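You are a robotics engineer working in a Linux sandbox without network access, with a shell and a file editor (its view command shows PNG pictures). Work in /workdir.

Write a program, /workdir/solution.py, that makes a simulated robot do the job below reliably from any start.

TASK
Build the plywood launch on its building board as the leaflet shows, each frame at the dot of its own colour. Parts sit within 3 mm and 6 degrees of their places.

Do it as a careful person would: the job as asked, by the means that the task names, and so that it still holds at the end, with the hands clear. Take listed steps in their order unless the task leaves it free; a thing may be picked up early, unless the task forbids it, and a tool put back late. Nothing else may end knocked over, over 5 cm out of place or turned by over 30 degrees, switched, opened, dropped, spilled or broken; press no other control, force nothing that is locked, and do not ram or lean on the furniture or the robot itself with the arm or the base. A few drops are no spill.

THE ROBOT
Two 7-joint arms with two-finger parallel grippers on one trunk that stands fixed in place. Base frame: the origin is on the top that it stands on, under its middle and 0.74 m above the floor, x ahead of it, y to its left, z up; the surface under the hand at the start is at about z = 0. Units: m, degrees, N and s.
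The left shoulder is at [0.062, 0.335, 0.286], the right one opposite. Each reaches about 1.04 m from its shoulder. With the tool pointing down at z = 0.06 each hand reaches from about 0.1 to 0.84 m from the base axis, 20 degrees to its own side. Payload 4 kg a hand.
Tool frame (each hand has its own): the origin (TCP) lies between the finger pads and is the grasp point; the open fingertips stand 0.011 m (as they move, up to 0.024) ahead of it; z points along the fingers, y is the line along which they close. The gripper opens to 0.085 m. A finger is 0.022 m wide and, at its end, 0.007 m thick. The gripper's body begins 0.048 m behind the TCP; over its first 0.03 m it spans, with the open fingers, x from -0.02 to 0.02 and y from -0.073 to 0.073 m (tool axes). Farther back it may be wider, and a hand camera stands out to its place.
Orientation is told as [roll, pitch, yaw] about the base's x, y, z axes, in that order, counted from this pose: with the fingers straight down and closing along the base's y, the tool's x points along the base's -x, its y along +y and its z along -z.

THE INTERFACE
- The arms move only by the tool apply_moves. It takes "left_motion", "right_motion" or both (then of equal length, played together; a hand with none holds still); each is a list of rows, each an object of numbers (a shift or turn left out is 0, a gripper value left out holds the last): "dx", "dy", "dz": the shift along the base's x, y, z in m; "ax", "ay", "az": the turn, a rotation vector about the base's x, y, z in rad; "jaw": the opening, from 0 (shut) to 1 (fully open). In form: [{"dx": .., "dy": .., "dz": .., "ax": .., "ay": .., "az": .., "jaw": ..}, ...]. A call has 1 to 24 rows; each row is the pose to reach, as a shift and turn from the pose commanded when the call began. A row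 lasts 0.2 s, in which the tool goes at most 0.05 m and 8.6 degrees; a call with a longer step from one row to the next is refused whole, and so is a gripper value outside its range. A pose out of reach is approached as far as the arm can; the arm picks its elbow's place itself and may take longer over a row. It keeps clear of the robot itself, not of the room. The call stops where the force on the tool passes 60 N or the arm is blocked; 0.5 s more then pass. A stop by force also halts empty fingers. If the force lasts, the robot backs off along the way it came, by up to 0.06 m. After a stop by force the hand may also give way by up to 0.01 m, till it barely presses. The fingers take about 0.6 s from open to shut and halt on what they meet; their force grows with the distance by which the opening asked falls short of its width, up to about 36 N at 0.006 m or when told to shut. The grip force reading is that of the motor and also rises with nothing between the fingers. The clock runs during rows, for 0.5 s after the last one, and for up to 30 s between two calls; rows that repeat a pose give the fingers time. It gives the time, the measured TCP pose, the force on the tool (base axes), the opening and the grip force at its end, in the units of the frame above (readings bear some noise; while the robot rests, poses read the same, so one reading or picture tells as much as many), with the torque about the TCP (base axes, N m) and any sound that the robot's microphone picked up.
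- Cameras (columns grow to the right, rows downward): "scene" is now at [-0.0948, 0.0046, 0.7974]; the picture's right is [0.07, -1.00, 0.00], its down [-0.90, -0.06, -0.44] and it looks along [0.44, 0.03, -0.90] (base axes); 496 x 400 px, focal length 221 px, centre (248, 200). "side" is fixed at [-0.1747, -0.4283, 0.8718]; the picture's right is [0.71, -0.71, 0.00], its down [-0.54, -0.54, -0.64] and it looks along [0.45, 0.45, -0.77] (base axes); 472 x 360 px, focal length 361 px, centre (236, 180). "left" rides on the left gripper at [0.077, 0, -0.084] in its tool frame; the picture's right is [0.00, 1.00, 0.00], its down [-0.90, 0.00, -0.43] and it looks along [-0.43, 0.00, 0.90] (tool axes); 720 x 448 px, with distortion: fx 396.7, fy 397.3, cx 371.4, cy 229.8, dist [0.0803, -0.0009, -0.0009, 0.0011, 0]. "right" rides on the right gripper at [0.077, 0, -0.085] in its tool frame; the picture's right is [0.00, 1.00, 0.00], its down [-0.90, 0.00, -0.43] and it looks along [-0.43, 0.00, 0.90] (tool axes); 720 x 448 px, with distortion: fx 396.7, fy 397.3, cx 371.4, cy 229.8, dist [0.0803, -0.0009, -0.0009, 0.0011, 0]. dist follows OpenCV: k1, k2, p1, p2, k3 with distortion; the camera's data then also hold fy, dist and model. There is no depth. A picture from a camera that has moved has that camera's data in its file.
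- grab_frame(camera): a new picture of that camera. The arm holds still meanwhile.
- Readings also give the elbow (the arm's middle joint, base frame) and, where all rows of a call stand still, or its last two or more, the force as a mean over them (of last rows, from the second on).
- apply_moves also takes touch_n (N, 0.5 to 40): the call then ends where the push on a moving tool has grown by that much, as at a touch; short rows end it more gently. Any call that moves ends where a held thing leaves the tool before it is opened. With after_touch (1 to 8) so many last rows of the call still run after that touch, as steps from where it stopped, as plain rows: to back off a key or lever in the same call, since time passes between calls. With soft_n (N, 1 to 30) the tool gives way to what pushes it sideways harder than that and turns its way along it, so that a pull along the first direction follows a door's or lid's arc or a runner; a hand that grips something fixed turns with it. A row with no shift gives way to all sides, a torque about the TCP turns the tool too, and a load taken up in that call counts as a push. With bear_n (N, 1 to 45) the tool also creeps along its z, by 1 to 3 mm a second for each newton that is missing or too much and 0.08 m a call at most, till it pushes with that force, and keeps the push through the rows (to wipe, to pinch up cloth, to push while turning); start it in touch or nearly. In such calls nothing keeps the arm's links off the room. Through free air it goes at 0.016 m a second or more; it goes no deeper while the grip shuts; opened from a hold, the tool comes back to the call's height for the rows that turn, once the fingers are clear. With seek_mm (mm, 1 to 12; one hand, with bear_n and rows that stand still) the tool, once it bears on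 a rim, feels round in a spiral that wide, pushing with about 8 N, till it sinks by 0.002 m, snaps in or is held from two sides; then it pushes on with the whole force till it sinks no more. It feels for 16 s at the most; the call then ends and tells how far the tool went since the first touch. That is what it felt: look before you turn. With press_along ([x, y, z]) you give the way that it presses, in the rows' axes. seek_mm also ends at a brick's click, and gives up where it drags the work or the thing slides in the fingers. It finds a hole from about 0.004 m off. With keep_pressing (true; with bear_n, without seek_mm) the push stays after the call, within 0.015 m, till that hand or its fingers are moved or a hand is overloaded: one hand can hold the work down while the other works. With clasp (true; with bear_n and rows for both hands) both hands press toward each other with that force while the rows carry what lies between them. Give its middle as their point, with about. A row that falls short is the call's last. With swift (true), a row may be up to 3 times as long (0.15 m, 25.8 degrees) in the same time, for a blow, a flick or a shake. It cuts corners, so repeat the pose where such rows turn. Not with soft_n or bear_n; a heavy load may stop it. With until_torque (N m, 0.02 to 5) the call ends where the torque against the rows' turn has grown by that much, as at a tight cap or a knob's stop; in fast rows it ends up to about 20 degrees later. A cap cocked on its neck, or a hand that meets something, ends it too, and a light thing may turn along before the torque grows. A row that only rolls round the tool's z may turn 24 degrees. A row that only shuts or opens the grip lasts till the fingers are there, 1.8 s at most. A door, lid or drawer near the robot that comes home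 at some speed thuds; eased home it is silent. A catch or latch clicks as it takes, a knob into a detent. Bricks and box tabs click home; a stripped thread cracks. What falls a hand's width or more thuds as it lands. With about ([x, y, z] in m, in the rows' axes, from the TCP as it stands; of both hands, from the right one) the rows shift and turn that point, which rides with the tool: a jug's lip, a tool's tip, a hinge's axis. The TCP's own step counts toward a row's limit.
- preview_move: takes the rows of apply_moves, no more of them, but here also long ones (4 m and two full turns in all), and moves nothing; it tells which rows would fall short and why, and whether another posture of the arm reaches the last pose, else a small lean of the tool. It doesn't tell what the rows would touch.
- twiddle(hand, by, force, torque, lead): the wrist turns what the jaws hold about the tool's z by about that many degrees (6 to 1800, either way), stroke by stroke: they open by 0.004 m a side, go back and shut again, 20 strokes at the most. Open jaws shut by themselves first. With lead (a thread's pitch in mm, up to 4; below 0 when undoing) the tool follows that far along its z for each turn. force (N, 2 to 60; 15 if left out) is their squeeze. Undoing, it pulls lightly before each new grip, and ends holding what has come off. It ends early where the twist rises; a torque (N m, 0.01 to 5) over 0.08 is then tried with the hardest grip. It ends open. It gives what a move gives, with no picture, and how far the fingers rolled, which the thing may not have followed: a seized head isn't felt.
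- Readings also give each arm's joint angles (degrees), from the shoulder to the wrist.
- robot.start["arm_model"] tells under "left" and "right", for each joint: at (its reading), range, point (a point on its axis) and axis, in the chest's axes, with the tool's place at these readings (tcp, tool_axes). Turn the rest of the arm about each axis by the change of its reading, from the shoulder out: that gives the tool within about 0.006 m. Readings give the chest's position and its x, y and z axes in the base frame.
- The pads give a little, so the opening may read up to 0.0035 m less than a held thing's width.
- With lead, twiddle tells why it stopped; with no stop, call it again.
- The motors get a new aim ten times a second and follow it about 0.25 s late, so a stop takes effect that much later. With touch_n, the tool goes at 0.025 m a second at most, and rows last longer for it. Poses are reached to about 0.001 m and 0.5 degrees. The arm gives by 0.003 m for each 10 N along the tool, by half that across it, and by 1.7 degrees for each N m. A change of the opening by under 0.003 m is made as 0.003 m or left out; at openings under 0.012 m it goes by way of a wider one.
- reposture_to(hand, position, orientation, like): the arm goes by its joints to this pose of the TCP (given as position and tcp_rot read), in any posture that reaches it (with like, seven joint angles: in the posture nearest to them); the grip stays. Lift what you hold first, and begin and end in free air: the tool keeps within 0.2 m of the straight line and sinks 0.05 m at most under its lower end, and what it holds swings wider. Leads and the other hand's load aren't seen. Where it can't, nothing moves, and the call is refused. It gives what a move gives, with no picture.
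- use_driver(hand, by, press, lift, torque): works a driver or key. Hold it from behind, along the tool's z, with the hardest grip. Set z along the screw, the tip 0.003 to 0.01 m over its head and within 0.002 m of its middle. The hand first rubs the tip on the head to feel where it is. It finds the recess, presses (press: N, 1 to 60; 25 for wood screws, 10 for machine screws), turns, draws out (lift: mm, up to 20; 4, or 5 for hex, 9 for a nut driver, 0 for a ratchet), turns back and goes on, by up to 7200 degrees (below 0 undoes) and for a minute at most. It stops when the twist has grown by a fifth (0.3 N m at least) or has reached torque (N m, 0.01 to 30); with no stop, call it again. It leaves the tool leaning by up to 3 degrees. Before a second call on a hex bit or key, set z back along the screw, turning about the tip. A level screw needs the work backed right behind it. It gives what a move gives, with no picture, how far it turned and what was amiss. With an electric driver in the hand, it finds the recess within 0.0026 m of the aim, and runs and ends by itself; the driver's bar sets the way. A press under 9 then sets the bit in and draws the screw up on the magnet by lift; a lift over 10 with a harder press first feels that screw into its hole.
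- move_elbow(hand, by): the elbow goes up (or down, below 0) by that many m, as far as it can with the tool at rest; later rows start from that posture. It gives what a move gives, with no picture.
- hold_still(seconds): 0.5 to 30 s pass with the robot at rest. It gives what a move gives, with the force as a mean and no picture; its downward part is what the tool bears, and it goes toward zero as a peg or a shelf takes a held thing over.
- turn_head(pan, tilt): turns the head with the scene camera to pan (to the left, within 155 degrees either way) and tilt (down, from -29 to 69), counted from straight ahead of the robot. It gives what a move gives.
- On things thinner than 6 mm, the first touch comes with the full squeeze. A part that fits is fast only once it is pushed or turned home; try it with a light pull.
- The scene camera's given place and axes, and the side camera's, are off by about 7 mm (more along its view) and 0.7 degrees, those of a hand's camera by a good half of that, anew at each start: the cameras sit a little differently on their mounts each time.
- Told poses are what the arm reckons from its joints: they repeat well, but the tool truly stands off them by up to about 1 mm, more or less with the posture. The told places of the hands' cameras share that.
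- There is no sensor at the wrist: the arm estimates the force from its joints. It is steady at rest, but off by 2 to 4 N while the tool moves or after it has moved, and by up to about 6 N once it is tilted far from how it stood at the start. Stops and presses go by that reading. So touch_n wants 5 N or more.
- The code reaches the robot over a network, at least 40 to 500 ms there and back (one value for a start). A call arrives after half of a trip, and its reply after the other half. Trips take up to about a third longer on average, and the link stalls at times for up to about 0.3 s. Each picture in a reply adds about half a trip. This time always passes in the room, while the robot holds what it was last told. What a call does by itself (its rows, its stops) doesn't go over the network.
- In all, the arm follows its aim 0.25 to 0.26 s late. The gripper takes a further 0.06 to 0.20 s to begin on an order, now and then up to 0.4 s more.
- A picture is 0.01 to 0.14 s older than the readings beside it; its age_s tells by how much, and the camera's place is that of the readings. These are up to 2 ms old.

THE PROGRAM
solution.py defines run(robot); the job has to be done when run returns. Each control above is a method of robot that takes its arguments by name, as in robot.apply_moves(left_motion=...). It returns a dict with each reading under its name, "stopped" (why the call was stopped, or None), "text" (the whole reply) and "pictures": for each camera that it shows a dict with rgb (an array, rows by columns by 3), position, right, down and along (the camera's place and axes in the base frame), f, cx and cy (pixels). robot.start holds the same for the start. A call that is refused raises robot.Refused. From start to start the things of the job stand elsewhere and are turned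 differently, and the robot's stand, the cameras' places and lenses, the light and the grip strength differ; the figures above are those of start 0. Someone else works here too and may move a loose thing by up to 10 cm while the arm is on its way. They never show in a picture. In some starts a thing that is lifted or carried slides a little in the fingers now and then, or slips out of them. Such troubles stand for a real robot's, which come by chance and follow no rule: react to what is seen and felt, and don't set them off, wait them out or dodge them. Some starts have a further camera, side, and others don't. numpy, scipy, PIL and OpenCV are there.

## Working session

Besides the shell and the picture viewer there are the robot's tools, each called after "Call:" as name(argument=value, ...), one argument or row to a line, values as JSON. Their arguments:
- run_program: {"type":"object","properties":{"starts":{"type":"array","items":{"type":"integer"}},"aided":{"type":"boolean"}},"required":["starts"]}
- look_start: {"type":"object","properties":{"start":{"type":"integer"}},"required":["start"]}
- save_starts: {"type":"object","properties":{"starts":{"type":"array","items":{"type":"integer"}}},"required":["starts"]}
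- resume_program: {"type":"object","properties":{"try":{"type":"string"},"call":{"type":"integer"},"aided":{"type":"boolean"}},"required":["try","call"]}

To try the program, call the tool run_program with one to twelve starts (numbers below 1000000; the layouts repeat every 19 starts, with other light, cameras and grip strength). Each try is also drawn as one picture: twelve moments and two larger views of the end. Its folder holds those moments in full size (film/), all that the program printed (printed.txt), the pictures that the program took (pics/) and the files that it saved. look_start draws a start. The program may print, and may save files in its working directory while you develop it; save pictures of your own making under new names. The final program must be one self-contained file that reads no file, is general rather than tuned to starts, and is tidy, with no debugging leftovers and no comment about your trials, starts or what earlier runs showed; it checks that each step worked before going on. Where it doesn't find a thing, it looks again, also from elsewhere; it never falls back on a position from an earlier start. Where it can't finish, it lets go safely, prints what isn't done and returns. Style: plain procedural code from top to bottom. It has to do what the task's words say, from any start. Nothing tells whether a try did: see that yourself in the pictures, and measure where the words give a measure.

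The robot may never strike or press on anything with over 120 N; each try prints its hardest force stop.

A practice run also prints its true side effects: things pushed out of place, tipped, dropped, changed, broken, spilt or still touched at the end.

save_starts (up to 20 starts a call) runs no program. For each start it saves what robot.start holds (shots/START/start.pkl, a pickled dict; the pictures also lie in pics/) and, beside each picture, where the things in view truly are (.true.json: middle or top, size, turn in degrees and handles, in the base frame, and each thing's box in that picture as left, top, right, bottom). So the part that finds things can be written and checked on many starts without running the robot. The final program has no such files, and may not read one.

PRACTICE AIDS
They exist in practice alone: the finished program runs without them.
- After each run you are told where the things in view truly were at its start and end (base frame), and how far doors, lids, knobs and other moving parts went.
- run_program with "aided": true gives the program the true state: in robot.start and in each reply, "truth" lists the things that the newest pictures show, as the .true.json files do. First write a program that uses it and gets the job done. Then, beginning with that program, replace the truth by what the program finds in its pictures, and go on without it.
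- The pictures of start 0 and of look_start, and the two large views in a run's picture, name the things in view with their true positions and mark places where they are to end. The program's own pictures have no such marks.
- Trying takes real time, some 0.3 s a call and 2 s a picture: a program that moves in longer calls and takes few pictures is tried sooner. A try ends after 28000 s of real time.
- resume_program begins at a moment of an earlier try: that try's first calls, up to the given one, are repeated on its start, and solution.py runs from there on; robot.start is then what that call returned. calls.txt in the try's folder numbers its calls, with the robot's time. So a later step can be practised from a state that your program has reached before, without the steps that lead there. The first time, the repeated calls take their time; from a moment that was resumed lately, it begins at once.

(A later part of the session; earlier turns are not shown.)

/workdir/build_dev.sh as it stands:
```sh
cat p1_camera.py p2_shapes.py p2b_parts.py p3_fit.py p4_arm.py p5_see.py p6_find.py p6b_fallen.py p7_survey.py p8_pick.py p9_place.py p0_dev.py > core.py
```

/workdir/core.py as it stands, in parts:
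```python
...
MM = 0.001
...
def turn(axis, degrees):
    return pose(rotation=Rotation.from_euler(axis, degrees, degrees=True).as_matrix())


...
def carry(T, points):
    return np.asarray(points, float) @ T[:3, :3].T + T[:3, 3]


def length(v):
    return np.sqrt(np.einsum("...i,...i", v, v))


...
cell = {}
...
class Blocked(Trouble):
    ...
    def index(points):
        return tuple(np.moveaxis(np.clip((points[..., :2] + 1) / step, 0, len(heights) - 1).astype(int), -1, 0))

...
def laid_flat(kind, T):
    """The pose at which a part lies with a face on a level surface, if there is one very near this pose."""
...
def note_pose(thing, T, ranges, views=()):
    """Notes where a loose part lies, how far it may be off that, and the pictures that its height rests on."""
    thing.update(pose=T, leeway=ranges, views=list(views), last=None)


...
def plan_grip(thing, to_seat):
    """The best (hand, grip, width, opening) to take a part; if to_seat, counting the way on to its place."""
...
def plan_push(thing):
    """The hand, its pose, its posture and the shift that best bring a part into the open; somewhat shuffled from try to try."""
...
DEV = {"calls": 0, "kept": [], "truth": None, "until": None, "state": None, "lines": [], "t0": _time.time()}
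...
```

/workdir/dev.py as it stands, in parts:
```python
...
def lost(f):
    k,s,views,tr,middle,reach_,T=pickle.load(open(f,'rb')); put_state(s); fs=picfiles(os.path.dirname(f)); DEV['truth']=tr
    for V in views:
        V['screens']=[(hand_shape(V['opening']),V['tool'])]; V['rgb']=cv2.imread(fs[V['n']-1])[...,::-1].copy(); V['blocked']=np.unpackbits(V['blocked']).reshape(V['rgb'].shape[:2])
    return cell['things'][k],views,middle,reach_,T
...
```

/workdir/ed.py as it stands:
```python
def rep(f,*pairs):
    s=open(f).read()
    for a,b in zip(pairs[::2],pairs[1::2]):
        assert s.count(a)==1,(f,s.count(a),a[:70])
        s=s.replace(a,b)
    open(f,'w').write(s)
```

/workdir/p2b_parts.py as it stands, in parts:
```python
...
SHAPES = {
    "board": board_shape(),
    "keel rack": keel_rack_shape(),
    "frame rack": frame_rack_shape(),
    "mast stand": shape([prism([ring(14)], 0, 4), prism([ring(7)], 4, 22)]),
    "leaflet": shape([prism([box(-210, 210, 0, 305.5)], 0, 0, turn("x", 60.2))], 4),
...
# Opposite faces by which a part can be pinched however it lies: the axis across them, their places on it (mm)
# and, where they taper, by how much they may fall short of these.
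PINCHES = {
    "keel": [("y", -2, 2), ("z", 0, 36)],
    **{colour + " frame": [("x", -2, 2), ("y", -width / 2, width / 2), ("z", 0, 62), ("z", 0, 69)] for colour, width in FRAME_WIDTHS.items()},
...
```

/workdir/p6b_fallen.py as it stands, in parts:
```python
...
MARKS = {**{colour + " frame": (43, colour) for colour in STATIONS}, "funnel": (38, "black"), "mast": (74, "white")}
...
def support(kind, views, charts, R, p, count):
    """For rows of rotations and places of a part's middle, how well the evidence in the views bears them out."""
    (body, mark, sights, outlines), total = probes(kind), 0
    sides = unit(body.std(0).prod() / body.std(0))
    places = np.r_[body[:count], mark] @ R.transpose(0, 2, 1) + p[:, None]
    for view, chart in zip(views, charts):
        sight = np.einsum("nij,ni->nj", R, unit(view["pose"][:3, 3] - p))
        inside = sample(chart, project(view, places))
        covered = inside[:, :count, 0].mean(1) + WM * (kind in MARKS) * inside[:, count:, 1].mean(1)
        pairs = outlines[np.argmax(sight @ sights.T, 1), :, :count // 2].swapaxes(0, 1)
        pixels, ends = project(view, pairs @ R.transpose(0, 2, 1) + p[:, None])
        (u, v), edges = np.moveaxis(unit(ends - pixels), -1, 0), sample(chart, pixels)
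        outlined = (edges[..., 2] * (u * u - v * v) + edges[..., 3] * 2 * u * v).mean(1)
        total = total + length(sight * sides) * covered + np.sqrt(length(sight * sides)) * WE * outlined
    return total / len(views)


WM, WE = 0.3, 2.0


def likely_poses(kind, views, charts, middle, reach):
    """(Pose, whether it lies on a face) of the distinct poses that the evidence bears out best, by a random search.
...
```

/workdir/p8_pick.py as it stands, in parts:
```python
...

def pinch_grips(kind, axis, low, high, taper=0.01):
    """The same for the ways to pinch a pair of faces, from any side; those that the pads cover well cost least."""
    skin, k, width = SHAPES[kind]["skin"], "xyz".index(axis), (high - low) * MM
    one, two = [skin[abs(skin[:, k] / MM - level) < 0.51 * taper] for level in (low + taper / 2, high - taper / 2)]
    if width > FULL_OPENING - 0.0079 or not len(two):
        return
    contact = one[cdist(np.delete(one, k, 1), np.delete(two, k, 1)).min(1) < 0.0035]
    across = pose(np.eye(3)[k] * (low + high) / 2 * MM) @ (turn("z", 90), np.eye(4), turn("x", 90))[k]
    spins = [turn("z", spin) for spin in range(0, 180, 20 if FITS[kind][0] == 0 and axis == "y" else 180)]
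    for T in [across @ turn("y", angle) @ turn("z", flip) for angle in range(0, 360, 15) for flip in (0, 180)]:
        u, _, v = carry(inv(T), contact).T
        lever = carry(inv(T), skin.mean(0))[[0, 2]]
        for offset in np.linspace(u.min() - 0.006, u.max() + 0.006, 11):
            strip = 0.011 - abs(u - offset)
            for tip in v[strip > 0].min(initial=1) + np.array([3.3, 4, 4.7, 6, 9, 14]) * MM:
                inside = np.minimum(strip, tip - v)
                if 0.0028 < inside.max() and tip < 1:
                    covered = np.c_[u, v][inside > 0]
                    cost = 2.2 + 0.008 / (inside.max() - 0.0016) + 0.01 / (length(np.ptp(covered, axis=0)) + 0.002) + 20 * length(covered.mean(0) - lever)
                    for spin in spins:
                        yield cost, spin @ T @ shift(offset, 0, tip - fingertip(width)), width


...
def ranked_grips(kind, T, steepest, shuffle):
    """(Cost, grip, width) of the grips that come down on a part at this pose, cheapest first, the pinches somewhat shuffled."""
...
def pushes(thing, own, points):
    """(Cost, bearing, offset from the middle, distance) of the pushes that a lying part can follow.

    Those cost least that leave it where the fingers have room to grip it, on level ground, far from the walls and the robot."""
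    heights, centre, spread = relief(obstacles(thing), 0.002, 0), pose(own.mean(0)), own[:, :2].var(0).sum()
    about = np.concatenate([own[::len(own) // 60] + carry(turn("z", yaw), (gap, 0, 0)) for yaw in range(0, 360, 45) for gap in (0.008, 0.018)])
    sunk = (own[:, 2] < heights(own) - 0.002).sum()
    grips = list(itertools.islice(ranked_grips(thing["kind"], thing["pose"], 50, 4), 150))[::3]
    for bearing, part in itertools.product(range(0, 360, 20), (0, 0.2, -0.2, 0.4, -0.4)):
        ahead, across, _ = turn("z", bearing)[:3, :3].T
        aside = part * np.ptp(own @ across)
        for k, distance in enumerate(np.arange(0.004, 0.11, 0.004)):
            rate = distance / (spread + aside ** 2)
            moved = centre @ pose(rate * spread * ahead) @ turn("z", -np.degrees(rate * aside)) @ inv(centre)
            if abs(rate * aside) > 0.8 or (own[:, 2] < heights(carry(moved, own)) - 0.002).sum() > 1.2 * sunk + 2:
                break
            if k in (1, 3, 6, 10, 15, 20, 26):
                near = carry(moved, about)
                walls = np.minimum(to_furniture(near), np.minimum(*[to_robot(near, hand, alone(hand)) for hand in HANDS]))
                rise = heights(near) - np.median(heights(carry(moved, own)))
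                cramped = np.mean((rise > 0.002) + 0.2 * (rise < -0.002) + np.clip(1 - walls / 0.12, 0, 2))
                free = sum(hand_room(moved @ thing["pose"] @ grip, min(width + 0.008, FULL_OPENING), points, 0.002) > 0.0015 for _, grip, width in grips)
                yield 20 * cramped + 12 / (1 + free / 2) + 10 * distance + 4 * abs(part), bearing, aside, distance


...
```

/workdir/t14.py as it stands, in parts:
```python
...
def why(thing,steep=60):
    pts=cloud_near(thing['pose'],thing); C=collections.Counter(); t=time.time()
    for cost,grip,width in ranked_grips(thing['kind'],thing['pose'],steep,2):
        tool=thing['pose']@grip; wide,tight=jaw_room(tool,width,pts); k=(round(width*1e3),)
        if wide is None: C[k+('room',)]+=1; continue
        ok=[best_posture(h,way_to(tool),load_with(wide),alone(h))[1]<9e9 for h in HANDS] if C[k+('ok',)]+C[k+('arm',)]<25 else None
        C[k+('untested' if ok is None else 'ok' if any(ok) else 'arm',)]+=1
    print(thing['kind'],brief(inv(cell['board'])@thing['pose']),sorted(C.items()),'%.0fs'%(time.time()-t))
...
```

```bash
cd /workdir; cat p1_camera.py; cat sm.py dev.py ed.py; ls runs | tail -30
```

```text
import functools
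import heapq
import itertools

import cv2
import numpy as np
from scipy.optimize import least_squares
from scipy.spatial import ConvexHull
from scipy.spatial.distance import cdist
from scipy.spatial.transform import Rotation

MM = 0.001
UP = np.array([0.0, 0.0, 1.0])


# ---------------------------------------------------------------- poses (4 x 4 matrices)

def pose(position=(0, 0, 0), rotation=None):
    T = np.eye(4)
    T[:3, 3] = position
    if rotation is not None:
        T[:3, :3] = rotation
    return T


def shift(x=0.0, y=0.0, z=0.0):
    return pose((x, y, z))


def turn(axis, degrees):
    return pose(rotation=Rotation.from_euler(axis, degrees, degrees=True).as_matrix())


def nudge(six):
    """The pose of a shift (m) and a rotation vector (rad)."""
    return pose(six[:3], Rotation.from_rotvec(six[3:]).as_matrix())


def six_of(T):
    return np.r_[T[:3, 3], Rotation.from_matrix(T[:3, :3]).as_rotvec()]


def inv(T):
    return pose(-T[:3, :3].T @ T[:3, 3], T[:3, :3].T)


def carry(T, points):
    return np.asarray(points, float) @ T[:3, :3].T + T[:3, 3]


def length(v):
    return np.sqrt(np.einsum("...i,...i", v, v))


def least(v):
    """The smallest along a short last axis."""
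    return functools.reduce(np.minimum, np.moveaxis(v, -1, 0))


def unit(v):
    return v / (length(v)[..., None] + 1e-12)


def heading(T):
    return np.degrees(np.arctan2(T[1, 0], T[0, 0]))


def tilt(T):
    """Degrees by which the z axis of a pose, or of rows of poses, is off straight up."""
    return np.degrees(np.arccos(np.clip(T[..., 2, 2], -1, 1)))


def difference(A, B):
    """Distance (m) and angle (degrees) between two poses."""
    six = six_of(inv(A) @ B)
    return np.linalg.norm(six[:3]), np.degrees(np.linalg.norm(six[3:]))


# ---------------------------------------------------------------- cameras

def project(view, points):
    """Pixels of points in the base frame; what is behind or far beside the camera lands far outside."""
    c = carry(inv(view["pose"]), points)
    z = np.maximum(c[..., 2], 1e-4)
    x, y = np.clip(c[..., 0] / z, -2, 2), np.clip(c[..., 1] / z, -2, 2)
    k1, k2, p1, p2, k3 = view["dist"]
    r2 = np.minimum(x * x + y * y, 2.5)
    radial = 1 + r2 * (k1 + r2 * (k2 + r2 * k3))
    u = x * radial + 2 * p1 * x * y + p2 * (r2 + 2 * x * x)
    v = y * radial + p1 * (r2 + 2 * y * y) + 2 * p2 * x * y
    pixels = np.stack([u * view["K"][0, 0] + view["K"][0, 2], v * view["K"][1, 1] + view["K"][1, 2]], -1)
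    pixels[c[..., 2] < 0.01] = -9999
    return pixels


def rays(view, pixels):
    flat = cv2.undistortPoints(np.asarray(pixels, float).reshape(-1, 1, 2), view["K"], view["dist"]).reshape(-1, 2)
    return np.c_[flat, np.ones(len(flat))] @ view["pose"][:3, :3].T


def at_height(view, pixels, z):
    d, eye = rays(view, pixels), view["pose"][:3, 3]
    return eye + d * ((z - eye[2]) / np.minimum(d[:, 2], -1e-6))[:, None]


def sample(image, pixels):
    shape = pixels.shape[:-1]
    grid = pixels.reshape(-1, shape[-1], 2).astype(np.float32)
    out = [cv2.remap(image, grid[i:i + 30000], None, cv2.INTER_LINEAR, borderMode=cv2.BORDER_REPLICATE)
           for i in range(0, len(grid), 30000)]
    return np.concatenate(out).reshape(shape + image.shape[2:])


def in_picture(view, pixels, margin=0):
    h, w = view["rgb"].shape[:2]
    return ((pixels[..., 0] >= margin) & (pixels[..., 0] <= w - 1 - margin)
            & (pixels[..., 1] >= margin + 2) & (pixels[..., 1] <= h - 1 - margin))
"""sm.py RUN: one line for each part that had trouble"""
import sys,re,glob
for f in sorted(glob.glob('runs/%s*/notes.txt'%sys.argv[1])):
    print(f.split('/')[1]); parts=[]
    for l in open(f):
        if not l[:4].strip().isdigit(): continue
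        c,t=l[:4].strip(),l[10:].strip()
        if t.startswith('=== part'): parts.append([c+' '+' '.join(t.split()[2:]).split(' call')[0]+':']); continue
        if not parts: parts.append(['survey:'])
        p=parts[-1]; nums=lambda s:','.join('%d'%round(float(x)) for x in re.findall(r'-?\d+\.\d+',s))
        if t.startswith('DROP'): p.append('D')
        elif t.startswith('LOST'): p.append('' if p[-1]=='D' else 'SLIP@'+c)
        elif t.startswith('closer'): p.append('[%s %s]'%(re.search(r'(True|False) (\S+)',t)[2],nums(t.split('[')[1].split(']')[0])))
        elif t.startswith('fallen') and float(t.split('[')[0].split()[-1])<.45: p.append('unseen')
        elif t.startswith('grip'): p.append('g%s/%d'%(t.split(' w ')[1].split()[0].replace('.0',''),round(float(t.split('cost ')[1].split()[0]))))
        elif t.startswith('meet'): p.append('H%d'%round(float(t.split()[1])))
        elif t.startswith('aside'): p.append('A')
        elif t.startswith('FORCED'): p.append('f')
        elif t.startswith('shove'): p.append('P(%s)'%','.join(t.split('[')[-1].replace('.','').replace(']','').split()[:2]))
        elif t.startswith('slid') and 'stopped' in t: p.append('stuck')
        elif t.startswith('SKIP'): p.append('SKIP')
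        elif t.startswith('gap') and float(t.split()[1])>3: p.append(t.replace(' ',''))
        elif t.startswith('done'): p.append('ok')
        elif t.startswith('TROUBLE') and not re.search('slipped|pushed along|another grip',t): p.append('!%s %s!'%(c,re.sub(r'\bthe ','',t[8:])[:48]))
    for p in parts:
        s=' '.join(x for x in p if x)
        if re.search(r'\bD\b|!|SLIP|gap',s) : print('  ',s)
    print('   last:',parts[-1][0],parts[-1][-1])
import json,glob,os
from core import *
from mont import mont
MOUNT=pose((0.077,0,-0.0845),np.array([[0,1,0],[-0.90183,0,-0.43209],[-0.43209,0,0.90183]]).T)
def load(f,err=None):
    c=json.load(open(f[:-4]+'.json')); rgb=cv2.imread(f)[...,::-1].copy()
    R=np.array([c['right'],c['down'],c['along']]).T; u,s,v=np.linalg.svd(R); R=u@v
    V=dict(rgb=rgb,told=pose(c['position'],R),K=np.array([[c['f'],0,c['cx']],[0,c.get('fy',c['f']),c['cy']],[0,0,1.]]),dist=np.array(c.get('dist',[0]*5),float),name=f,screens=[])
    V['pose']=V['told']@(nudge(np.array(err)) if err is not None else np.eye(4)); V['tool']=V['told']@inv(MOUNT)
    return V
def ortho(V,T,xr,yr,res=0.25,grid=10,label=True):
    """picture of plane z=0 of pose T; x to the right, y up; mm"""
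    xs=np.arange(xr[0],xr[1],res)+res/2; ys=np.arange(yr[1],yr[0],-res)-res/2
    X,Y=np.meshgrid(xs,ys); P=carry(T,np.stack([X,Y,0*X],-1)*MM); px=project(V,P)
    im=cv2.remap(V['rgb'],px.astype(np.float32),None,cv2.INTER_CUBIC)[...,::-1].copy()
    if grid:
        ov=im.copy()
        for x in np.arange(np.ceil(xr[0]/grid)*grid,xr[1],grid):
            u=int(round((x-xr[0])/res)); cv2.line(ov,(u,0),(u,im.shape[0]),(255,255,0),1)
        for y in np.arange(np.ceil(yr[0]/grid)*grid,yr[1],grid):
            v=int(round((yr[1]-y)/res)); cv2.line(ov,(0,v),(im.shape[1],v),(255,255,0),1)
        im=cv2.addWeighted(im,.7,ov,.3,0)
        st=grid*max(1,int(np.ceil(36*res/grid)))
        for x in np.arange(np.ceil(xr[0]/st)*st,xr[1],st): cv2.putText(im,'%g'%x,(int((x-xr[0])/res)+1,12),0,.38,(0,255,255),1)
        for y in np.arange(np.ceil(yr[0]/st)*st,yr[1],st): cv2.putText(im,'%g'%y,(1,int((yr[1]-y)/res)-2),0,.38,(0,255,255),1)
    return im
E4R=np.array([-0.0030068,-0.001136,0.00665,0.0059288,0.0014829,-0.0000937])  # start 0 right camera
def R4(n): return load(f'runs/004_start0/pics/{n:03d}_right.png',E4R)
def vstack(ims):
    w=max(i.shape[1] for i in ims); return np.vstack([np.pad(i,((0,4),(0,w-i.shape[1]),(0,0))) for i in ims])
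def hstack(ims):
    h=max(i.shape[0] for i in ims); return np.hstack([np.pad(i,((0,h-i.shape[0]),(0,4),(0,0))) for i in ims])
def bright(im,g=0.6): return (255*(im/255.)**g).astype(np.uint8)
B0=shift(0.2395,0.2058,-0.0003)@turn('z',-89.93)
def overlay(V,things,scale=2,crop=None,screens=(),g=0.75,pad=14):
    im=cv2.resize(bright(V['rgb'][...,::-1],g),None,fx=scale,fy=scale,interpolation=cv2.INTER_CUBIC); allp=[]
    for m,T in things:
        seen,px,ac=edges_in_view(V,m,T,[t for t in list(things)+list(screens) if t[1] is not T]); allp.append(px)
        for p in (px+.5)*scale-.5: cv2.circle(im,(int(round(p[0]*16)),int(round(p[1]*16))),int(10),(255,0,255),-1,cv2.LINE_AA,4)
    if crop=='auto':
        a=np.concatenate(allp); crop=(*np.maximum(a.min(0)-pad,0),*(a.max(0)+pad)) if len(a) else None
    if crop: im=im[int(crop[1]*scale):int(crop[3]*scale),int(crop[0]*scale):int(crop[2]*scale)]
    return im
def fit_dims(builder,par,obs,groups=None,gs=(.002,.002,.0005,.002,.002,.02),vs=(.0002,)*3+(.0005,)*3,ps=1.0,reaches=(3,3,2,2,1.3,1,1,.8),show=True):
    """builder(**par)->shape; obs=[(view,T,group)]; returns par, poses"""
    names=list(par); p0=np.array([par[k] for k in names],float); G=1+max(o[2] for o in obs); n=len(names)
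    x=np.zeros(n+6*G+6*len(obs)); sp=np.r_[[ps]*n,np.tile(gs,G),np.tile(vs,len(obs))]
    offs=np.arange(-7,7.01,.25)
    def P(i,x): return obs[i][1]@nudge(x[n+6*obs[i][2]:][:6])@nudge(x[n+6*G+6*i:][:6])
    for reach in reaches:
        pp=p0+x[:n]+1.234e-4; M=builder(**dict(zip(names,pp))); Md=[builder(**dict(zip(names,pp+1e-5*e))) for e in np.eye(n)]
        J=[];F=[];W=[]
        for i,(V,T,g) in enumerate(obs):
            seen,px,ac=edges_in_view(V,M,P(i,x),[])
            if not len(seen): continue
            st=cv2.GaussianBlur(edge_strength(V,px,ac,offs),(7,1),1.3)
            peak=(st[:,1:-1]>=st[:,:-2])&(st[:,1:-1]>st[:,2:]); b=1+np.argmax(peak*np.sqrt(st[:,1:-1])*np.exp(-.5*(offs[1:-1]/reach)**2),1)
            a_,b_,c_=[st[np.arange(len(b)),b+k] for k in(-1,0,1)]
            F.append(offs[b]+.25*np.clip((a_-c_)/np.minimum(2*(a_-2*b_+c_),-1e-6),-.5,.5)); W.append(peak.any(1)*b_**2/(b_**2+16))
            j=np.zeros((len(seen),len(x)))
            for k in range(n):
                if len(Md[k]['points'])==len(M['points']): j[:,k]=((project(V,carry(P(i,x),Md[k]['points'][seen]))-px)*ac).sum(1)/1e-5
            for k in list(range(n+6*g,n+6*g+6))+list(range(n+6*G+6*i,n+6*G+6*i+6)):
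                d=np.zeros(len(x)); d[k]=1e-6; j[:,k]=((project(V,carry(P(i,x+d),M['points'][seen]))-px)*ac).sum(1)/1e-6
            J.append(j)
        J=np.concatenate(J);F=np.concatenate(F);W=np.concatenate(W); s=np.zeros(len(x))
        for _ in range(8):
            w=W/(1+((F-J@s)/(.6*reach))**2); H=J.T@(J*w[:,None])+np.diag(sp**-2.); s=np.linalg.solve(H,J.T@(w*F)-x/sp**2)
        x=x+s
    sd=np.sqrt(np.diag(np.linalg.inv(H)))
    out=dict(zip(names,p0+x[:n]))
    if show:
        print(' '.join('%s=%.2f(%.2f)'%(k,out[k],sd[i]) for i,k in enumerate(names)),'| inl %.2f'%np.mean((abs(F-J@s)<1)&(W>.3)))
        print(' groups',[np.round(x[n+6*g:][:6]*1e3,1).tolist() for g in range(G)])
    return out,[P(i,x) for i in range(len(obs))]
E4L=np.array([-0.00067, 0.00087, -0.0066, -0.00041, -0.00243, 0.00033])
def L4(n): return load(f'runs/004_start0/pics/{n:03d}_left.png',E4L)
import pickle
class Fake:
    class Refused(Exception): pass
    def __init__(s,n):
        s.start=pickle.load(open(f'shots/{n}/start.pkl','rb')); s.r=dict(s.start); s.log=[]
    def reposture_to(s,hand,position,orientation,like):
        s.log.append((hand,'repost',np.round(position,3).tolist(),np.round(orientation).tolist(),np.round(like).tolist()))
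        s.r=dict(s.r); s.r[hand+'_position']=position; s.r[hand+'_tcp_rot']=orientation; s.r[hand+'_joint angles']=like; return s.r
    def apply_moves(s,**k):
        hand=[h for h in HANDS if h+'_motion' in k][0]; row=k[hand+'_motion'][-1]; T=tool_pose(hand); s.r=dict(s.r)
        g=lambda a:[row.get(c,0) for c in a]
        T=pose(T[:3,3]+g(('dx','dy','dz')),Rotation.from_rotvec(g(('ax','ay','az'))).as_matrix()@T[:3,:3])
        s.r[hand+'_joint angles']=reach(hand,[joints(hand)],T)[0][0].tolist(); s.r[hand+'_position']=T[:3,3].tolist()
        s.r[hand+'_tcp_rot']=Rotation.from_matrix(T[:3,:3]@TOOL_DOWN[:3,:3]).as_euler('xyz',degrees=True).tolist()
        if 'jaw' in row: s.r[hand+'_opening']=row['jaw']*.085
        s.log.append((hand,'move',np.round(T[:3,3],3).tolist())); return s.r
def truth(n):
    return json.load(open(f'shots/{n%19}/pics/000_scene.true.json'))['things']
def true_board(n):
    k=truth(n)[0]['centre']; return shift(k[0]-.205,k[1]+.138,0)@turn('z',-90)
def fake(n):
    F=Fake(n); cell.update(mat={},robot=F,start=F.start,reading=F.r,board=true_board(n),mount={},held={},things=[],fixtures=[],parked={},leaflets=[true_board(n)@shift(.082,.287),true_board(n)@shift(.826,.277)]); return F
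DATA={1:'007',3:'007',8:'007',24:'008',29:'008',31:'008',32:'008',33:'008',36:'008',37:'008'}
KIND={'plywood keel':'keel','ballast saddle':'saddle','deck stringer':'stringer','wheelhouse roof':'roof','ship funnel':'funnel'}
def true_things(n):
    out=[]
    for t in truth(n):
        k=KIND.get(t['name'],t['name'].replace(' dot','')); out.append((k,shift(t['centre'][0],t['centre'][1],t['foot_top_z'][0])@turn('z',t['yaw'])))
    return out
LEAF={1:(58.3,284.3,.2),3:(67.7,269.4,3.1),24:(66.6,279.5,.3),8:(75,279.4,0),29:(12.3,286.8,-.2),31:(104.3,282.4,-1.1),32:(75.3,278.4,-.1),33:(81.5,279.2,-.5),36:(67.6,249.7,.4),37:(74.2,278.7,.3)}
def data(n):
    f=f'cache/{n}.pkl'; F=fake(n%19)
    if not os.path.exists(f):
        os.makedirs('cache',exist_ok=True)
        B,log=pickle.load(open(f'runs/{DATA[n]}_start{n}/log.pkl','rb')); cell['board']=B; log=log[:10]
        for h,ids in (('left',[1,0,2] if n<19 else [2,0,1]),('right',[6,5,7] if n<19 else [7,5,6])):
            cell['board']=calibrate(h,[log[i] for i in ids])
        cell['leaflets']=[cell['board']@shift(LEAF[n][0]*MM,LEAF[n][1]*MM)@turn('z',LEAF[n][2]),cell['board']@shift(.826,.277)]
        for V in log:
            V['pose']=V['told']@cell['mount'][V['camera']]; V.pop('slopes',None); cell['reading']=V['reading']; V['screens']=[(hand_shape(V['opening']),V['tool'])]; V['blocked']=blocked_pixels(V)
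        pickle.dump((cell['board'],cell['mount'],log),open(f,'wb'))
    cell['board'],cell['mount'],log=pickle.load(open(f,'rb'))
    return log

def rundir(r): return glob.glob('runs/%03d*'%r if isinstance(r,int) else 'runs/%s*'%r)[0]
def kept(r):
    d=rundir(r); n,K=pickle.load(open(d+'/kept.pkl','rb')); fs=sorted(glob.glob(d+'/pics/*.png'),key=lambda f:int(os.path.basename(f).split('_')[0]))[-n:]
    for k in K:
        V=k['view']; k['file']=fs[k['n']-1]; V['screens']=[(hand_shape(w,10 if h==V['camera'] else 15),T) for h,(w,T) in k['hands'].items()]
    return K
def kview(k):
    V=k['view']
    if 'rgb' not in V: V['rgb']=cv2.imread(k['file'])[...,::-1].copy()
    return V
def kshow(k,scale=2,pad=25,plain=False,last=1,size=None):
    V=kview(k); th=[(SHAPES[a],T) for a,T in k['things']]
    px=np.concatenate([project(V,carry(T,m['points'])) for m,T in th[-last:]]); h,w=V['rgb'].shape[:2]
    crop=(max(px[:,0].min()-pad,0),max(px[:,1].min()-pad,0),min(px[:,0].max()+pad,w),min(px[:,1].max()+pad,h))
    if size: scale=size/max(crop[2]-crop[0],crop[3]-crop[1])
    im=overlay(V,[] if plain else th,scale,crop).copy(); cv2.putText(im,'%d %s'%(k['call'],k['name']),(2,12),0,.42,(0,255,255),1); return im
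def grid(ims,cols,f='view/a.png'): cv2.imwrite(f,vstack([hstack(ims[i:i+cols]) for i in range(0,len(ims),cols)]))
def obs_of(K,names,most=8):
    ks=[k for k in K if k['name'] in names]; groups={}
    for k in ks: groups.setdefault((os.path.dirname(k['file']),k['call']),[]).append(k)
    gs=list(groups.values()); gs=[gs[i] for i in np.unique(np.linspace(0,len(gs)-1,most).astype(int))]; obs=[]
    for g,kk in enumerate(gs):
        for k in kk:
            V=kview(k); V['screens']=V['screens'][:2]+[(SHAPES[a],T) for a,T in k['things'][:-1]]; obs.append((V,k['things'][-1][1],g))
    return obs
def put_state(s):
    cell.update(s); cell['fixtures']=[(SHAPES[a],T) for a,T in s['fixtures']]; cell['reading']=s['now']
def st(r,call):
    put_state(pickle.load(open(rundir(r)+'/st_%s.pkl'%call,'rb'))[1])
def picfiles(d):
    n=pickle.load(open(d+'/kept.pkl','rb'))[0]; return sorted(glob.glob(d+'/pics/*.png'),key=lambda f:int(os.path.basename(f).split('_')[0]))[-n:]
def lost(f):
    k,s,views,tr,middle,reach_,T=pickle.load(open(f,'rb')); put_state(s); fs=picfiles(os.path.dirname(f)); DEV['truth']=tr
    for V in views:
        V['screens']=[(hand_shape(V['opening']),V['tool'])]; V['rgb']=cv2.imread(fs[V['n']-1])[...,::-1].copy(); V['blocked']=np.unpackbits(V['blocked']).reshape(V['rgb'].shape[:2])
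    return cell['things'][k],views,middle,reach_,T
def pshow(V,kind,T,size=250,pad=25,others=()):
    m=SHAPES[kind]; px=project(V,carry(T,m['points'])); h,w=V['rgb'].shape[:2]; c=(px.min(0)+px.max(0))/2; r=min(np.ptp(px,axis=0).max()/2+pad,220)
    c=np.clip(c,r,[w-r,h-r]); return overlay(V,[(m,T)],size/2/r,(c[0]-r,c[1]-r,c[0]+r,c[1]+r),screens=others)
def rep(f,*pairs):
    s=open(f).read()
    for a,b in zip(pairs[::2],pairs[1::2]):
        assert s.count(a)==1,(f,s.count(a),a[:70])
        s=s.replace(a,b)
    open(f,'w').write(s)
011_start3
012_start2
013_start2
014_start2
015_start2
016_start40
016_start41
016_start42
016_start44
016_start45
016_start47
017_start0
018_start57
018_start58
018_start59
018_start60
018_start62
018_start63
019_start57
019_start60
019_start63
020_start0
021_start76
021_start77
021_start78
021_start79
021_start81
021_start82
022_start79
023_start79
```

```bash
cd /workdir; cat t23.py t14.py t18.py; python3 sm.py 021 | cut -c1-210
```

```text
from t18 import *
import core,sys
I=[e for e in index() if e['stage']=='closer' and e['share']>.6]; out=[]
for e in I[int(sys.argv[1])::4]:
    thing,views,middle,rch,T0=lost(e['dir']+'/lost_%d.pkl'%e['n']); thing['pose']=cell['board']@e['T']
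    tr=DEV['truth']; tr=tr.get('things') if isinstance(tr,dict) else tr
    for k,near in enumerate(cell['things']):
        if near is thing or near['pose'] is None: continue
        m=SHAPES[near['kind']]; T=near['pose']; sc=obstacles(near)
        full=sum(len(edges_in_view({**V,'screens':[]},m,T,[])[0]) for V in views)
        if full<60: continue
        seen=sum(len(edges_in_view(V,m,T,sc)[0]) for V in views)
        if seen<40: continue
        x,share,count=fit([(V,m,lambda x:T@nudge(x)) for V in views],[.0015]*3+[.01,.01,.03],[.002,.002,0,0,0,0],sc)
        c=[t for t in tr or [] if core._KIND.get(t['name'],t['name'].replace(' dot',''))==near['kind']]; d=np.nan
        if c:
            mid=carry(T,middle_of(m)); t=min(c,key=lambda t:length(np.array(t['centre'])-mid)); P=carry(T,m['points'])
            d=max(length((np.array(t['centre'])-mid)[:2]),abs(t['foot_top_z'][1]-P[:,2].max()))*1e3
        out.append((e['dir'][-2:],e['n'],near['kind'],near['home'],seen,seen/len(m['points'])/1.0,seen/full,share,d))
pickle.dump(out,open('cache/nb_%s.pkl'%sys.argv[1],'wb'))
from dev import *
import sys,collections,core,time
core.note=lambda *a: print(*a)
def why(thing,steep=60):
    pts=cloud_near(thing['pose'],thing); C=collections.Counter(); t=time.time()
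    for cost,grip,width in ranked_grips(thing['kind'],thing['pose'],steep,2):
        tool=thing['pose']@grip; wide,tight=jaw_room(tool,width,pts); k=(round(width*1e3),)
        if wide is None: C[k+('room',)]+=1; continue
        ok=[best_posture(h,way_to(tool),load_with(wide),alone(h))[1]<9e9 for h in HANDS] if C[k+('ok',)]+C[k+('arm',)]<25 else None
        C[k+('untested' if ok is None else 'ok' if any(ok) else 'arm',)]+=1
    print(thing['kind'],brief(inv(cell['board'])@thing['pose']),sorted(C.items()),'%.0fs'%(time.time()-t))
if __name__=='__main__':
  for a in sys.argv[1:]:
    r,c,k=a.split(':'); st(r,c); why(cell['things'][int(k)])
"""index of dumps: kind, stage, share, pose"""
from dev import *
import re
def index(runs=('019','021')):
    out=[]
    for r in runs:
        for d in sorted(glob.glob('runs/%s_*'%r)):
            L=open(d+'/notes.txt').read().splitlines()
            for i,l in enumerate(L):
                m=re.match(r' *\d+ +\d+ dump (\d+)',l)
                if m:
                    p=L[i-1][10:].strip(); stage=p.split()[0]
                    mm=re.match(r'\w+ (.*?) (True |False )?(\d\.\d+) \[(.*?)\]',p)
                    if not mm: continue
                    v=[float(x) for x in mm[4].replace('|',' ').split()]
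                    out.append(dict(dir=d,n=int(m[1]),stage=stage,kind=mm[1],share=float(mm[3]),T=pose(np.array(v[:3])*MM,Rotation.from_euler('xyz',v[3:],degrees=True).as_matrix())))
    return out
if __name__=='__main__':
    I=index(); S={}
    for e in I:
        if e['stage']=='closer' and e['share']>.8:
            thing,views,middle,rch,T0=lost(e['dir']+'/lost_%d.pkl'%e['n']); T=cell['board']@e['T']; k=e['kind']
            for V in views:
                m=cv2.erode(silhouette(V,[(SHAPES[k],T)]),np.ones((3,3)))>0
                m&=(V['blocked']==0)&(silhouette(V,[o for o in obstacles(thing) if not any(o[0] is SHAPES[a] for a in ('board','keel rack','frame rack'))])==0)
                t=tints(V)[m]
                if len(t): S.setdefault(k,[]).append(t[np.random.default_rng(0).integers(0,len(t),300)])
    pickle.dump({k:np.concatenate(v) for k,v in S.items()},open('cache/paints.pkl','wb'))
    print({k:len(v) for k,v in S.items()})
021_start76
   26 0 keel: g4/0 D [0.84 137,204,4,0,0,0] g4/0 ok
   111 1 red frame: g4/1 D [0.84 -198,-6,4,0,0,179] g4/1 f P(16,44) stuck [0.78 -199,-5,5,0,-8,-180] g4/2 ok
   210 2 orange frame: g4/1 D [0.9 32,33,24,52,-51,90] g4/13 f P(11,29) [0.9 32,37,23,52,-53,90] g4/14 H0 ok
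   334 3 yellow frame: g4/0 D [0.82 57,42,32,51,4,-173] g4/2 ok
   409 4 green frame: g4/1 D [0.83 -64,128,69,-180,0,176] g4/10 H0 ok
   503 5 blue frame: g4/0 D [0.85 -14,199,55,-180,28,-178] g4/12 H0 ok
   594 6 purple frame: g4/4 D [0.79 29,-13,15,50,-90,48] g46/17 H5 ok
   687 7 saddle: g23.8/0 D [0.47 26,50,23,-91,0,173] [0.48 26,50,21,86,0,-7] [0.69 23,32,34,-180,0,172] g23.6/15 H1 ok
   845 8 saddle: g23.8/1 D [0.73 -120,226,0,0,0,-77] g23.8/1 ok
   921 9 stringer: g4/1 D [0.9 65,-56,52,89,26,-144] g10/12 H1 ok
   1012 10 stringer: g4/2 !1025 fingers missed stringer! [0.88 63,239,0,90,0,177] P(31,-5) [0.87 90,234,2,90,0,178] P(31,-5) [0.87 117,230,2,-90,0,-1] g10/18 !1145 fingers missed stringer! [0.89 117,229,1,-90,0
   1236 11 aft deck: g31.8/1 D [0.87 447,47,1,0,0,-8] g31.8/1 f P(11,2) stuck [0.85 451,48,0,0,0,-8] g31.8/1 ok
   1336 12 fore deck: g37.2/1 !1343 fore deck isn't where it was! g37.2/0 D [0.88 317,101,7,-8,4,-8] g37.2/1 f P(96,-56) [0.88 390,34,6,-6,4,-27] g37.2/1 ok
   1456 13 funnel: g24/4 D [0.88 64,0,92,0,0,90]
   1492 14 wheelhouse: g44/0 D [0.83 274,-244,22,-90,0,-88] g50/11 H0 ok
   1588 15 roof: g15.6/3 D [0.79 204,-10,121,0,0,-155] g15.6/0 f P(66,12) unseen unseen unseen !1702 roof wasn't found! unseen unseen !1752 roof wasn't found! unseen unseen !1802 roof wasn't found! unseen unsee
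   last: 1588 15 roof: !1952 roof wasn't found!
021_start77
   survey: !2 left arm has no posture for place! !3 left arm has no posture for place!
   last: survey: !3 left arm has no posture for place!
021_start78
   26 0 keel: g4/1 A g4/1 D [0.83 146,67,13,-101,0,-2] g36/16 H0 ok
   144 1 red frame: g4/1 D [0.79 -94,210,14,56,-26,21] g4/8 !203 left arm has no way that robot takes! A [0.83 60,-121,25,-79,0,-90] g4/4 ok
   269 2 orange frame: g4/0 !276 orange frame isn't where it was! g4/0 D [0.84 -55,197,28,-174,-68,-151] g62/33 H4 SLIP@350 [0.88 166,140,5,55,90,173] g62/16 H2 !403 left arm has no way that robot takes! A [0.8
   492 3 yellow frame: g4/0 D [0.8 -136,93,6,-67,-90,142] P(-16,-10) [0.81 -150,85,6,-89,-90,166] g69/18 !577 fingers missed yellow frame! [0.8 -146,97,6,-48,-90,124] g62/18 H2 ok
   656 4 green frame: g4/1 !662 green frame isn't where it was! g4/1 D [0.83 -80,-89,2,43,-90,108] g62/16 H2 ok
   767 5 blue frame: g4/0 D [0.83 160,0,44,-20,-12,2] g4/1 f P(16,44) stuck [0.84 161,0,43,18,9,-178] g4/1 ok
   882 6 purple frame: g4/4 D [0.73 11,-10,28,-82,-9,-138] g4/21 H4 ok
   974 7 saddle: g23.8/2 D [0.68 -15,-188,-1,0,0,8] g23.8/2 ok
   1048 8 saddle: g23.8/1 !1058 saddle isn't where it was! g23.8/2 D [0.63 -81,181,-1,0,0,140] g23.8/0 f P(16,-9) stuck [0.64 -74,179,0,0,0,-34] g23.8/0 ok
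   1179 9 stringer: g4/1 !1192 fingers missed stringer! [0.97 -299,153,2,90,0,-135] g10/15 H1 ok
   1269 10 stringer: g4/3 D [0.76 125,30,68,0,0,10] g4/3 ok
   1350 11 aft deck: g31.8/0 D [0.82 285,76,15,-1,6,-12] g31.8/1 f P(109,20) [0.84 359,97,7,0,6,-4] g31.8/1 ok
   1462 12 fore deck: g37.2/1 D [0.93 335,158,0,0,0,2] g37.2/0 f P(75,-43) [0.89 406,114,0,0,0,-10] g37.2/0 ok
   1571 13 funnel: g24/0 D [0.75 -258,21,11,90,45,-129] g24/12 H0 !1631 left arm has no way that robot takes! A [0.77 -301,91,11,90,58,-134] g24/12 H0 ok
   1712 14 wheelhouse: g44/0 D [0.86 215,-242,25,71,-90,108] g44/11 H0 ok
   1821 15 roof: g15.6/2 D [0.74 420,-130,0,0,0,-38] g15.6/2 ok
   1899 16 bollard: g14/3 D [0.65 8,-26,83,-81,58,115] g11.7/21 f P(0,-67) [0.74 18,-122,6,-54,-82,-7] g11.7/19 H5 ok
   2032 17 bollard: g14/2 D [0.63 -18,134,6,85,-3,90] g16/35 A [0.65 -298,128,6,-84,-36,131] g11.7/19 H6 ok
   2186 18 mast: g8.6/0 D unseen !2253 left hand has no room to rise! !2253 left hand has no room to rise! !2253 left hand has no room to rise! !2253 left hand has no room to rise! !2253 left hand has no room t
   last: 2186 18 mast: !2253 left hand has no room to rise!
021_start79
   25 0 keel: g4/1 A g4/1 A g4/0 D [0.84 140,41,14,90,0,38] g36/14 H0 ok
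   155 1 red frame: g4/1 D [0.88 -150,83,49,-175,-50,1] g62/25 H3 !219 right arm has no way that robot takes! A [0.89 290,176,2,-139,90,-95] g70/15 H0 ok
   307 2 orange frame: g4/0 D [0.85 -151,122,46,-180,50,-180] P(0,-87) stuck [0.84 -151,104,46,-180,-49,0] P(0,-47) [0.85 -150,54,35,-180,62,-170] g62/21 H3 SLIP@438 [0.86 108,63,14,-34,90,147] g62/12 H2 ok
   521 3 yellow frame: g4/0 D [0.88 -185,-50,6,-133,-88,-85] g62/17 H2 gap15.7 ok
   642 4 green frame: g4/0 !648 green frame isn't where it was! g4/0 D [0.8 81,-16,41,-75,-28,-172] g4/5 ok
   736 5 blue frame: g4/0 D [0.82 74,97,14,-147,90,137] g62/25 !791 fingers missed blue frame! [0.85 75,100,6,12,-79,91] g77/18 H0 ok
   875 6 purple frame: g4/3 D unseen unseen unseen !949 purple frame wasn't found! unseen unseen !997 purple frame wasn't found! unseen unseen !1045 purple frame wasn't found! unseen unseen !1093 purple frame w
   1237 7 saddle: g23.8/0 D [0.82 -54,37,19,-91,23,178] g39.8/11 H0 ok
   1336 8 saddle: g23.8/2 D [0.79 -60,-90,2,0,8,146] g23.8/2 ok
   1421 9 stringer: g4/1 D [0.98 57,-92,2,-90,0,180] P(86,-15) [0.98 58,-92,2,90,0,0] P(-66,-12) [0.95 38,-134,2,-90,0,-7] g10/15 !1535 fingers met something on way to stringer! [0.97 20,-92,2,-90,0,178] g10/16
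   1667 10 stringer: g4/3 !1674 stringer isn't where it was! [0.97 22,-90,2,-90,0,170] g10/15 H1 !1737 left arm has no way that robot takes! A g4/1 gap12.1 gap4.6 gap4.7 gap5.2 !1830 stringer didn't go home! A 
   2291 11 aft deck: A [0.79 52,-131,2,-90,0,0] g31.8/0 !2331 aft deck isn't where it was! g31.8/0 D [0.88 426,68,0,0,0,17] g31.8/0 ok
   2415 12 fore deck: g37.2/0 D [0.93 401,287,0,0,0,116] g37.2/0 gap3.7 gap3.6 gap3.9 gap3.9 !2530 fore deck didn't go home! A [0.91 420,151,0,0,0,90] g37.2/0 gap3.7 gap3.7 gap3.6 gap3.7 !2643 fore deck didn't 
   last: 2415 12 fore deck: A
021_start81
   25 0 keel: g4/1 D [0.77 133,12,22,-84,4,6] g36/12 f P(-6,18) stuck [0.77 132,20,22,-83,4,10] g36/12 H0 ok
   153 1 red frame: g4/1 D [0.89 -9,-244,0,0,0,5] g70/8 gap15.5 ok
   250 2 orange frame: g4/0 D [0.88 -56,161,11,77,72,56] g62/13 H2 ok
   350 3 yellow frame: g4/0 D [0.85 -94,127,19,171,76,-162] g62/20 f P(41,-24) stuck [0.85 -78,113,7,-160,-86,-2] g62/18 H2 ok
   491 4 green frame: g4/0 D [0.84 -40,-39,22,-180,73,90] g62/17 H2 ok
   591 5 blue frame: g4/0 D [0.89 -181,64,32,78,0,5] g4/7 gap18.1 ok
   683 6 purple frame: g4/3 D [0.87 230,20,14,173,-90,29] g46/19 f P(-27,16) stuck [0.87 230,20,13,171,-90,31] g46/19 H4 ok
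   810 7 saddle: g23.8/0 D [0.82 -180,82,16,90,0,75] g39.8/10 H0 ok
   909 8 saddle: g23.8/1 D [0.8 171,-110,22,-180,0,-112] g39.8/10 f P(10,5) stuck [0.8 176,-107,22,180,0,68] g39.8/11 H0 ok
   1050 9 stringer: g4/1 D [0.97 126,77,2,-90,0,-2] P(11,-2) !1100 right hand has no room to rise! !1100 right hand has no room to rise! !1100 right hand has no room to rise! !1100 right hand has no room to ris
   1100 10 stringer: g4/5 SLIP@1116 [0.96 133,76,2,90,0,179] g10/33 f P(11,-2) [0.95 140,76,1,-90,0,-1] g10/33 H1 ok
   1239 11 aft deck: g31.8/0 D [0.86 92,2,84,177,-6,27] g76.8/19 !1296 fingers missed aft deck! [0.36 117,-49,56,-92,8,-164] [0.85 108,-28,81,-171,-2,16] g76.8/13 SLIP@1369 [0.85 115,-98,7,8,0,2] g31.8/1 P(-31,
   1468 12 fore deck: g37.2/1 D [0.91 409,236,0,0,0,-66] g37.2/0 ok
   1543 13 funnel: g24/2 D [0.88 -14,-26,54,180,0,144] g24/15 SLIP@1596 [0.85 -57,-58,10,90,84,-83] g24/12 H0 !1648 left arm has no way that robot takes! A [0.84 -272,121,11,90,-6,-90] g24/12 H0 !1697 left arm 
   1883 14 wheelhouse: A [0.84 -301,120,11,-90,19,90] g44/1 D [0.8 450,151,25,59,-90,47] g44/10 H0 ok
   2009 15 roof: g15.6/2 D [0.77 232,-96,3,-3,4,-131] g15.6/1 f P(11,2) [0.76 234,-98,3,-4,4,-131] g15.6/1 ok
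   2132 16 bollard: g14/1 D [0.63 102,-90,6,-64,-79,104] g11.7/23 f P(86,-15) stuck [0.71 129,-110,6,-83,-45,134] g11.7/19 H5 gap6.5 gap9.9 gap10.1 gap10.9 !2323 bollard didn't go home! A [0.79 61,-121,1,0,0,-1
   2833 17 bollard: A [0.8 60,-121,1,0,0,-30] g14/8 !2877 bollard isn't where it was! g14/9 D [0.78 77,48,78,1,10,92] g14/9 f P(38,104) unseen [0.79 77,48,78,-9,2,8] g14/9 A [0.83 360,123,0,0,0,-72] g14/8 gap20
   3254 18 mast: A [0.83 450,150,1,0,0,-124] g8.6/0 D [0.44 18,141,8,-93,85,-106] [0.42 1,145,8,90,9,77] [0.7 89,137,14,103,-42,-10] g5.8/12 H0 ok !3465 mast doesn't seem to sit in its place! [0.46 20,62,65,-92
   last: 3254 18 mast: !3556 right hand has no room to rise!
021_start82
   26 0 keel: g4/1 A g4/1 D [0.84 134,65,3,-84,0,0] P(-30,36) stuck [0.85 134,71,3,-84,0,0] P(19,-3) [0.89 138,70,3,-84,0,0] P(11,-2) [0.88 138,70,3,-84,0,0] P(11,-2) [0.89 139,69,4,-84,0,1] P(-11,-2) [0.88 136
   last: 26 0 keel: P(19,3)
```

```bash
cd /workdir; mkdir -p old/c7; cp p*.py old/c7/; cat > /tmp/e.py <<'EOF'
from ed import rep
rep('p6b_fallen.py','''WM * (kind in MARKS)''','''0.3 * (kind in MARKS)''','''np.sqrt(length(sight * sides)) * WE * outlined''','''2 * np.sqrt(length(sight * sides)) * outlined''','''WM, WE = 0.3, 2.0


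''','')
rep('p2b_parts.py','''and, where they taper, by how much they may fall short of these.''','''and, where they taper or slant, by how much they may fall short of these and the axis's turn about y.''',
'''"keel": [("y", -2, 2), ("z", 0, 36)],''','''"keel": [("y", -2, 2), ("z", 0, 36), ("x", 91.1, 111.1, 1.3, 25.7)],''')
rep('p8_pick.py','''def pinch_grips(kind, axis, low, high, taper=0.01):''','''def pinch_grips(kind, axis, low, high, taper=0.01, slant=0):''',
'''    skin, k, width = SHAPES[kind]["skin"], "xyz".index(axis), (high - low) * MM''','''    skin, k, width = carry(turn("y", -slant), SHAPES[kind]["skin"]), "xyz".index(axis), (high - low) * MM''',
'''    spins = [turn("z", spin) for spin in''','''    spins = [turn("y", slant) @ turn("z", spin) for spin in''',
'''    grips = list(itertools.islice(ranked_grips(thing["kind"], thing["pose"], 50, 4), 150))[::3]
''','''    grips = list(ranked_grips(thing["kind"], thing["pose"], 50, 4))
    grips = [grips[k] for k in np.unique((np.linspace(0, 1, 50, endpoint=False) ** 2 * len(grips)).astype(int)) if grips]
''')
EOF
PYTHONPATH=. python3 /tmp/e.py; sh build_dev.sh; grep -n "dump\|grip\|shove\|TROUBLE" runs/021_start82/notes.txt | head -20; ls runs/021_start82 | head -50
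```

```text
21:  26   82 grip stringer left cost 0.9 [-4.1 0.0 33.0 | 0.0 -15.0 0.0] w 4.0 20.0
28:  46  152 grip keel left cost 0.6 [-13.0 0.0 46.0 | 0.0 0.0 180.0] w 4.0 20.0
36:  62  179 TROUBLE the keel slipped out of the fingers
38:  71  204 dump 1
40:  84  271 dump 2
41:  84  271 shove keel right [281.6 85.6 26.2 | 0.0 25.0 -140.0] [-30.  36.  -0.]
44:  91  316 TROUBLE the keel lay badly and was pushed along
46: 102  348 dump 3
48: 115  419 dump 4
49: 115  419 shove keel right [-30.9 121.0 24.1 | -0.0 -0.0 -10.0] [19. -3.  0.]
52: 122  464 TROUBLE the keel lay badly and was pushed along
54: 134  497 dump 5
56: 147  562 dump 6
57: 147  562 shove keel right [-27.2 119.7 24.4 | -0.0 -0.0 -10.0] [11. -2.  0.]
60: 154  605 TROUBLE the keel lay badly and was pushed along
62: 166  639 dump 7
64: 179  706 dump 8
65: 179  706 shove keel right [-10.6 116.5 24.3 | -0.0 0.0 80.0] [11. -2.  0.]
68: 186  753 TROUBLE the keel lay badly and was pushed along
70: 198  787 dump 9
calls.txt
film
film.png
kept.pkl
lost_1.pkl
lost_10.pkl
lost_11.pkl
lost_12.pkl
lost_13.pkl
lost_14.pkl
lost_2.pkl
lost_3.pkl
lost_4.pkl
lost_5.pkl
lost_6.pkl
lost_7.pkl
lost_8.pkl
lost_9.pkl
notes.txt
pics
printed.txt
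solution.py
st_122.pkl
st_154.pkl
st_186.pkl
st_218.pkl
st_249.pkl
st_26.pkl
st_280.pkl
st_46.pkl
st_62.pkl
st_91.pkl
state_0.pkl
state_end.pkl
```

```bash
cd /workdir; cat > t24.py <<'EOF'
"""for closer dumps: note pose as spot_fallen would, then plan grip and push"""
from t18 import *
from t14 import why
import sys,core,time
def prep(d,n):
    e=[e for e in index((d[:3],)) if e['dir'].endswith(d) and e['n']==n][0]
    thing,views,middle,rch,T0=lost(e['dir']+'/lost_%d.pkl'%n); T=cell['board']@e['T']; kind=thing['kind']
    F=laid_flat(kind,T); note_pose(thing,T if F is None else F,np.zeros(6)); return thing,views
if __name__=='__main__':
  for a in sys.argv[1:]:
    d,n=a.split(':'); thing,views=prep(d,int(n)); why(thing); t=time.time()
    print(plan_grip(thing,True) is not None,'%.0fs'%(time.time()-t)); t=time.time()
    p=plan_push(thing); print('push',DEV.get('push') if p else None,p and np.round(cell['board'][:3,:3].T@p[3]*1e3),'%.0fs'%(time.time()-t))
EOF
OMP_NUM_THREADS=1 python3 t24.py 021_start82:2 021_start82:4 021_start82:8
```

```text
keel [133.9 65.1 2.6 | -83.6 0.1 -0.1] [((20, 'ok'), 25), ((20, 'room'), 6), ((20, 'untested'), 180), ((36, 'room'), 168)] 3s
grip keel right cost 13.3 [139.0 -21.4 55.6 | -61.7 60.5 -148.3] w 20.0 36.0
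True 2s
push (260, np.float64(0.0), np.float64(0.016)) [19. -3.  0.] 29s
keel [133.8 71.0 3.0 | -83.6 0.1 -0.2] [((20, 'ok'), 25), ((20, 'room'), 6), ((20, 'untested'), 185), ((36, 'room'), 206)] 2s
grip keel right cost 13.2 [139.5 -20.0 56.7 | -90.0 64.3 180.0] w 20.0 36.0
True 2s
push (240, np.float64(0.0), np.float64(0.008)) [10. -5.  0.] 2s
keel [137.6 69.5 3.0 | -83.9 0.0 0.5] [((20, 'ok'), 25), ((20, 'room'), 7), ((20, 'untested'), 186), ((36, 'room'), 206)] 2s
grip keel right cost 13.1 [139.5 -20.0 56.7 | -90.0 64.3 180.0] w 20.0 36.0
True 2s
push (260, np.float64(0.0), np.float64(0.008)) [11. -2.  0.] 1s
```

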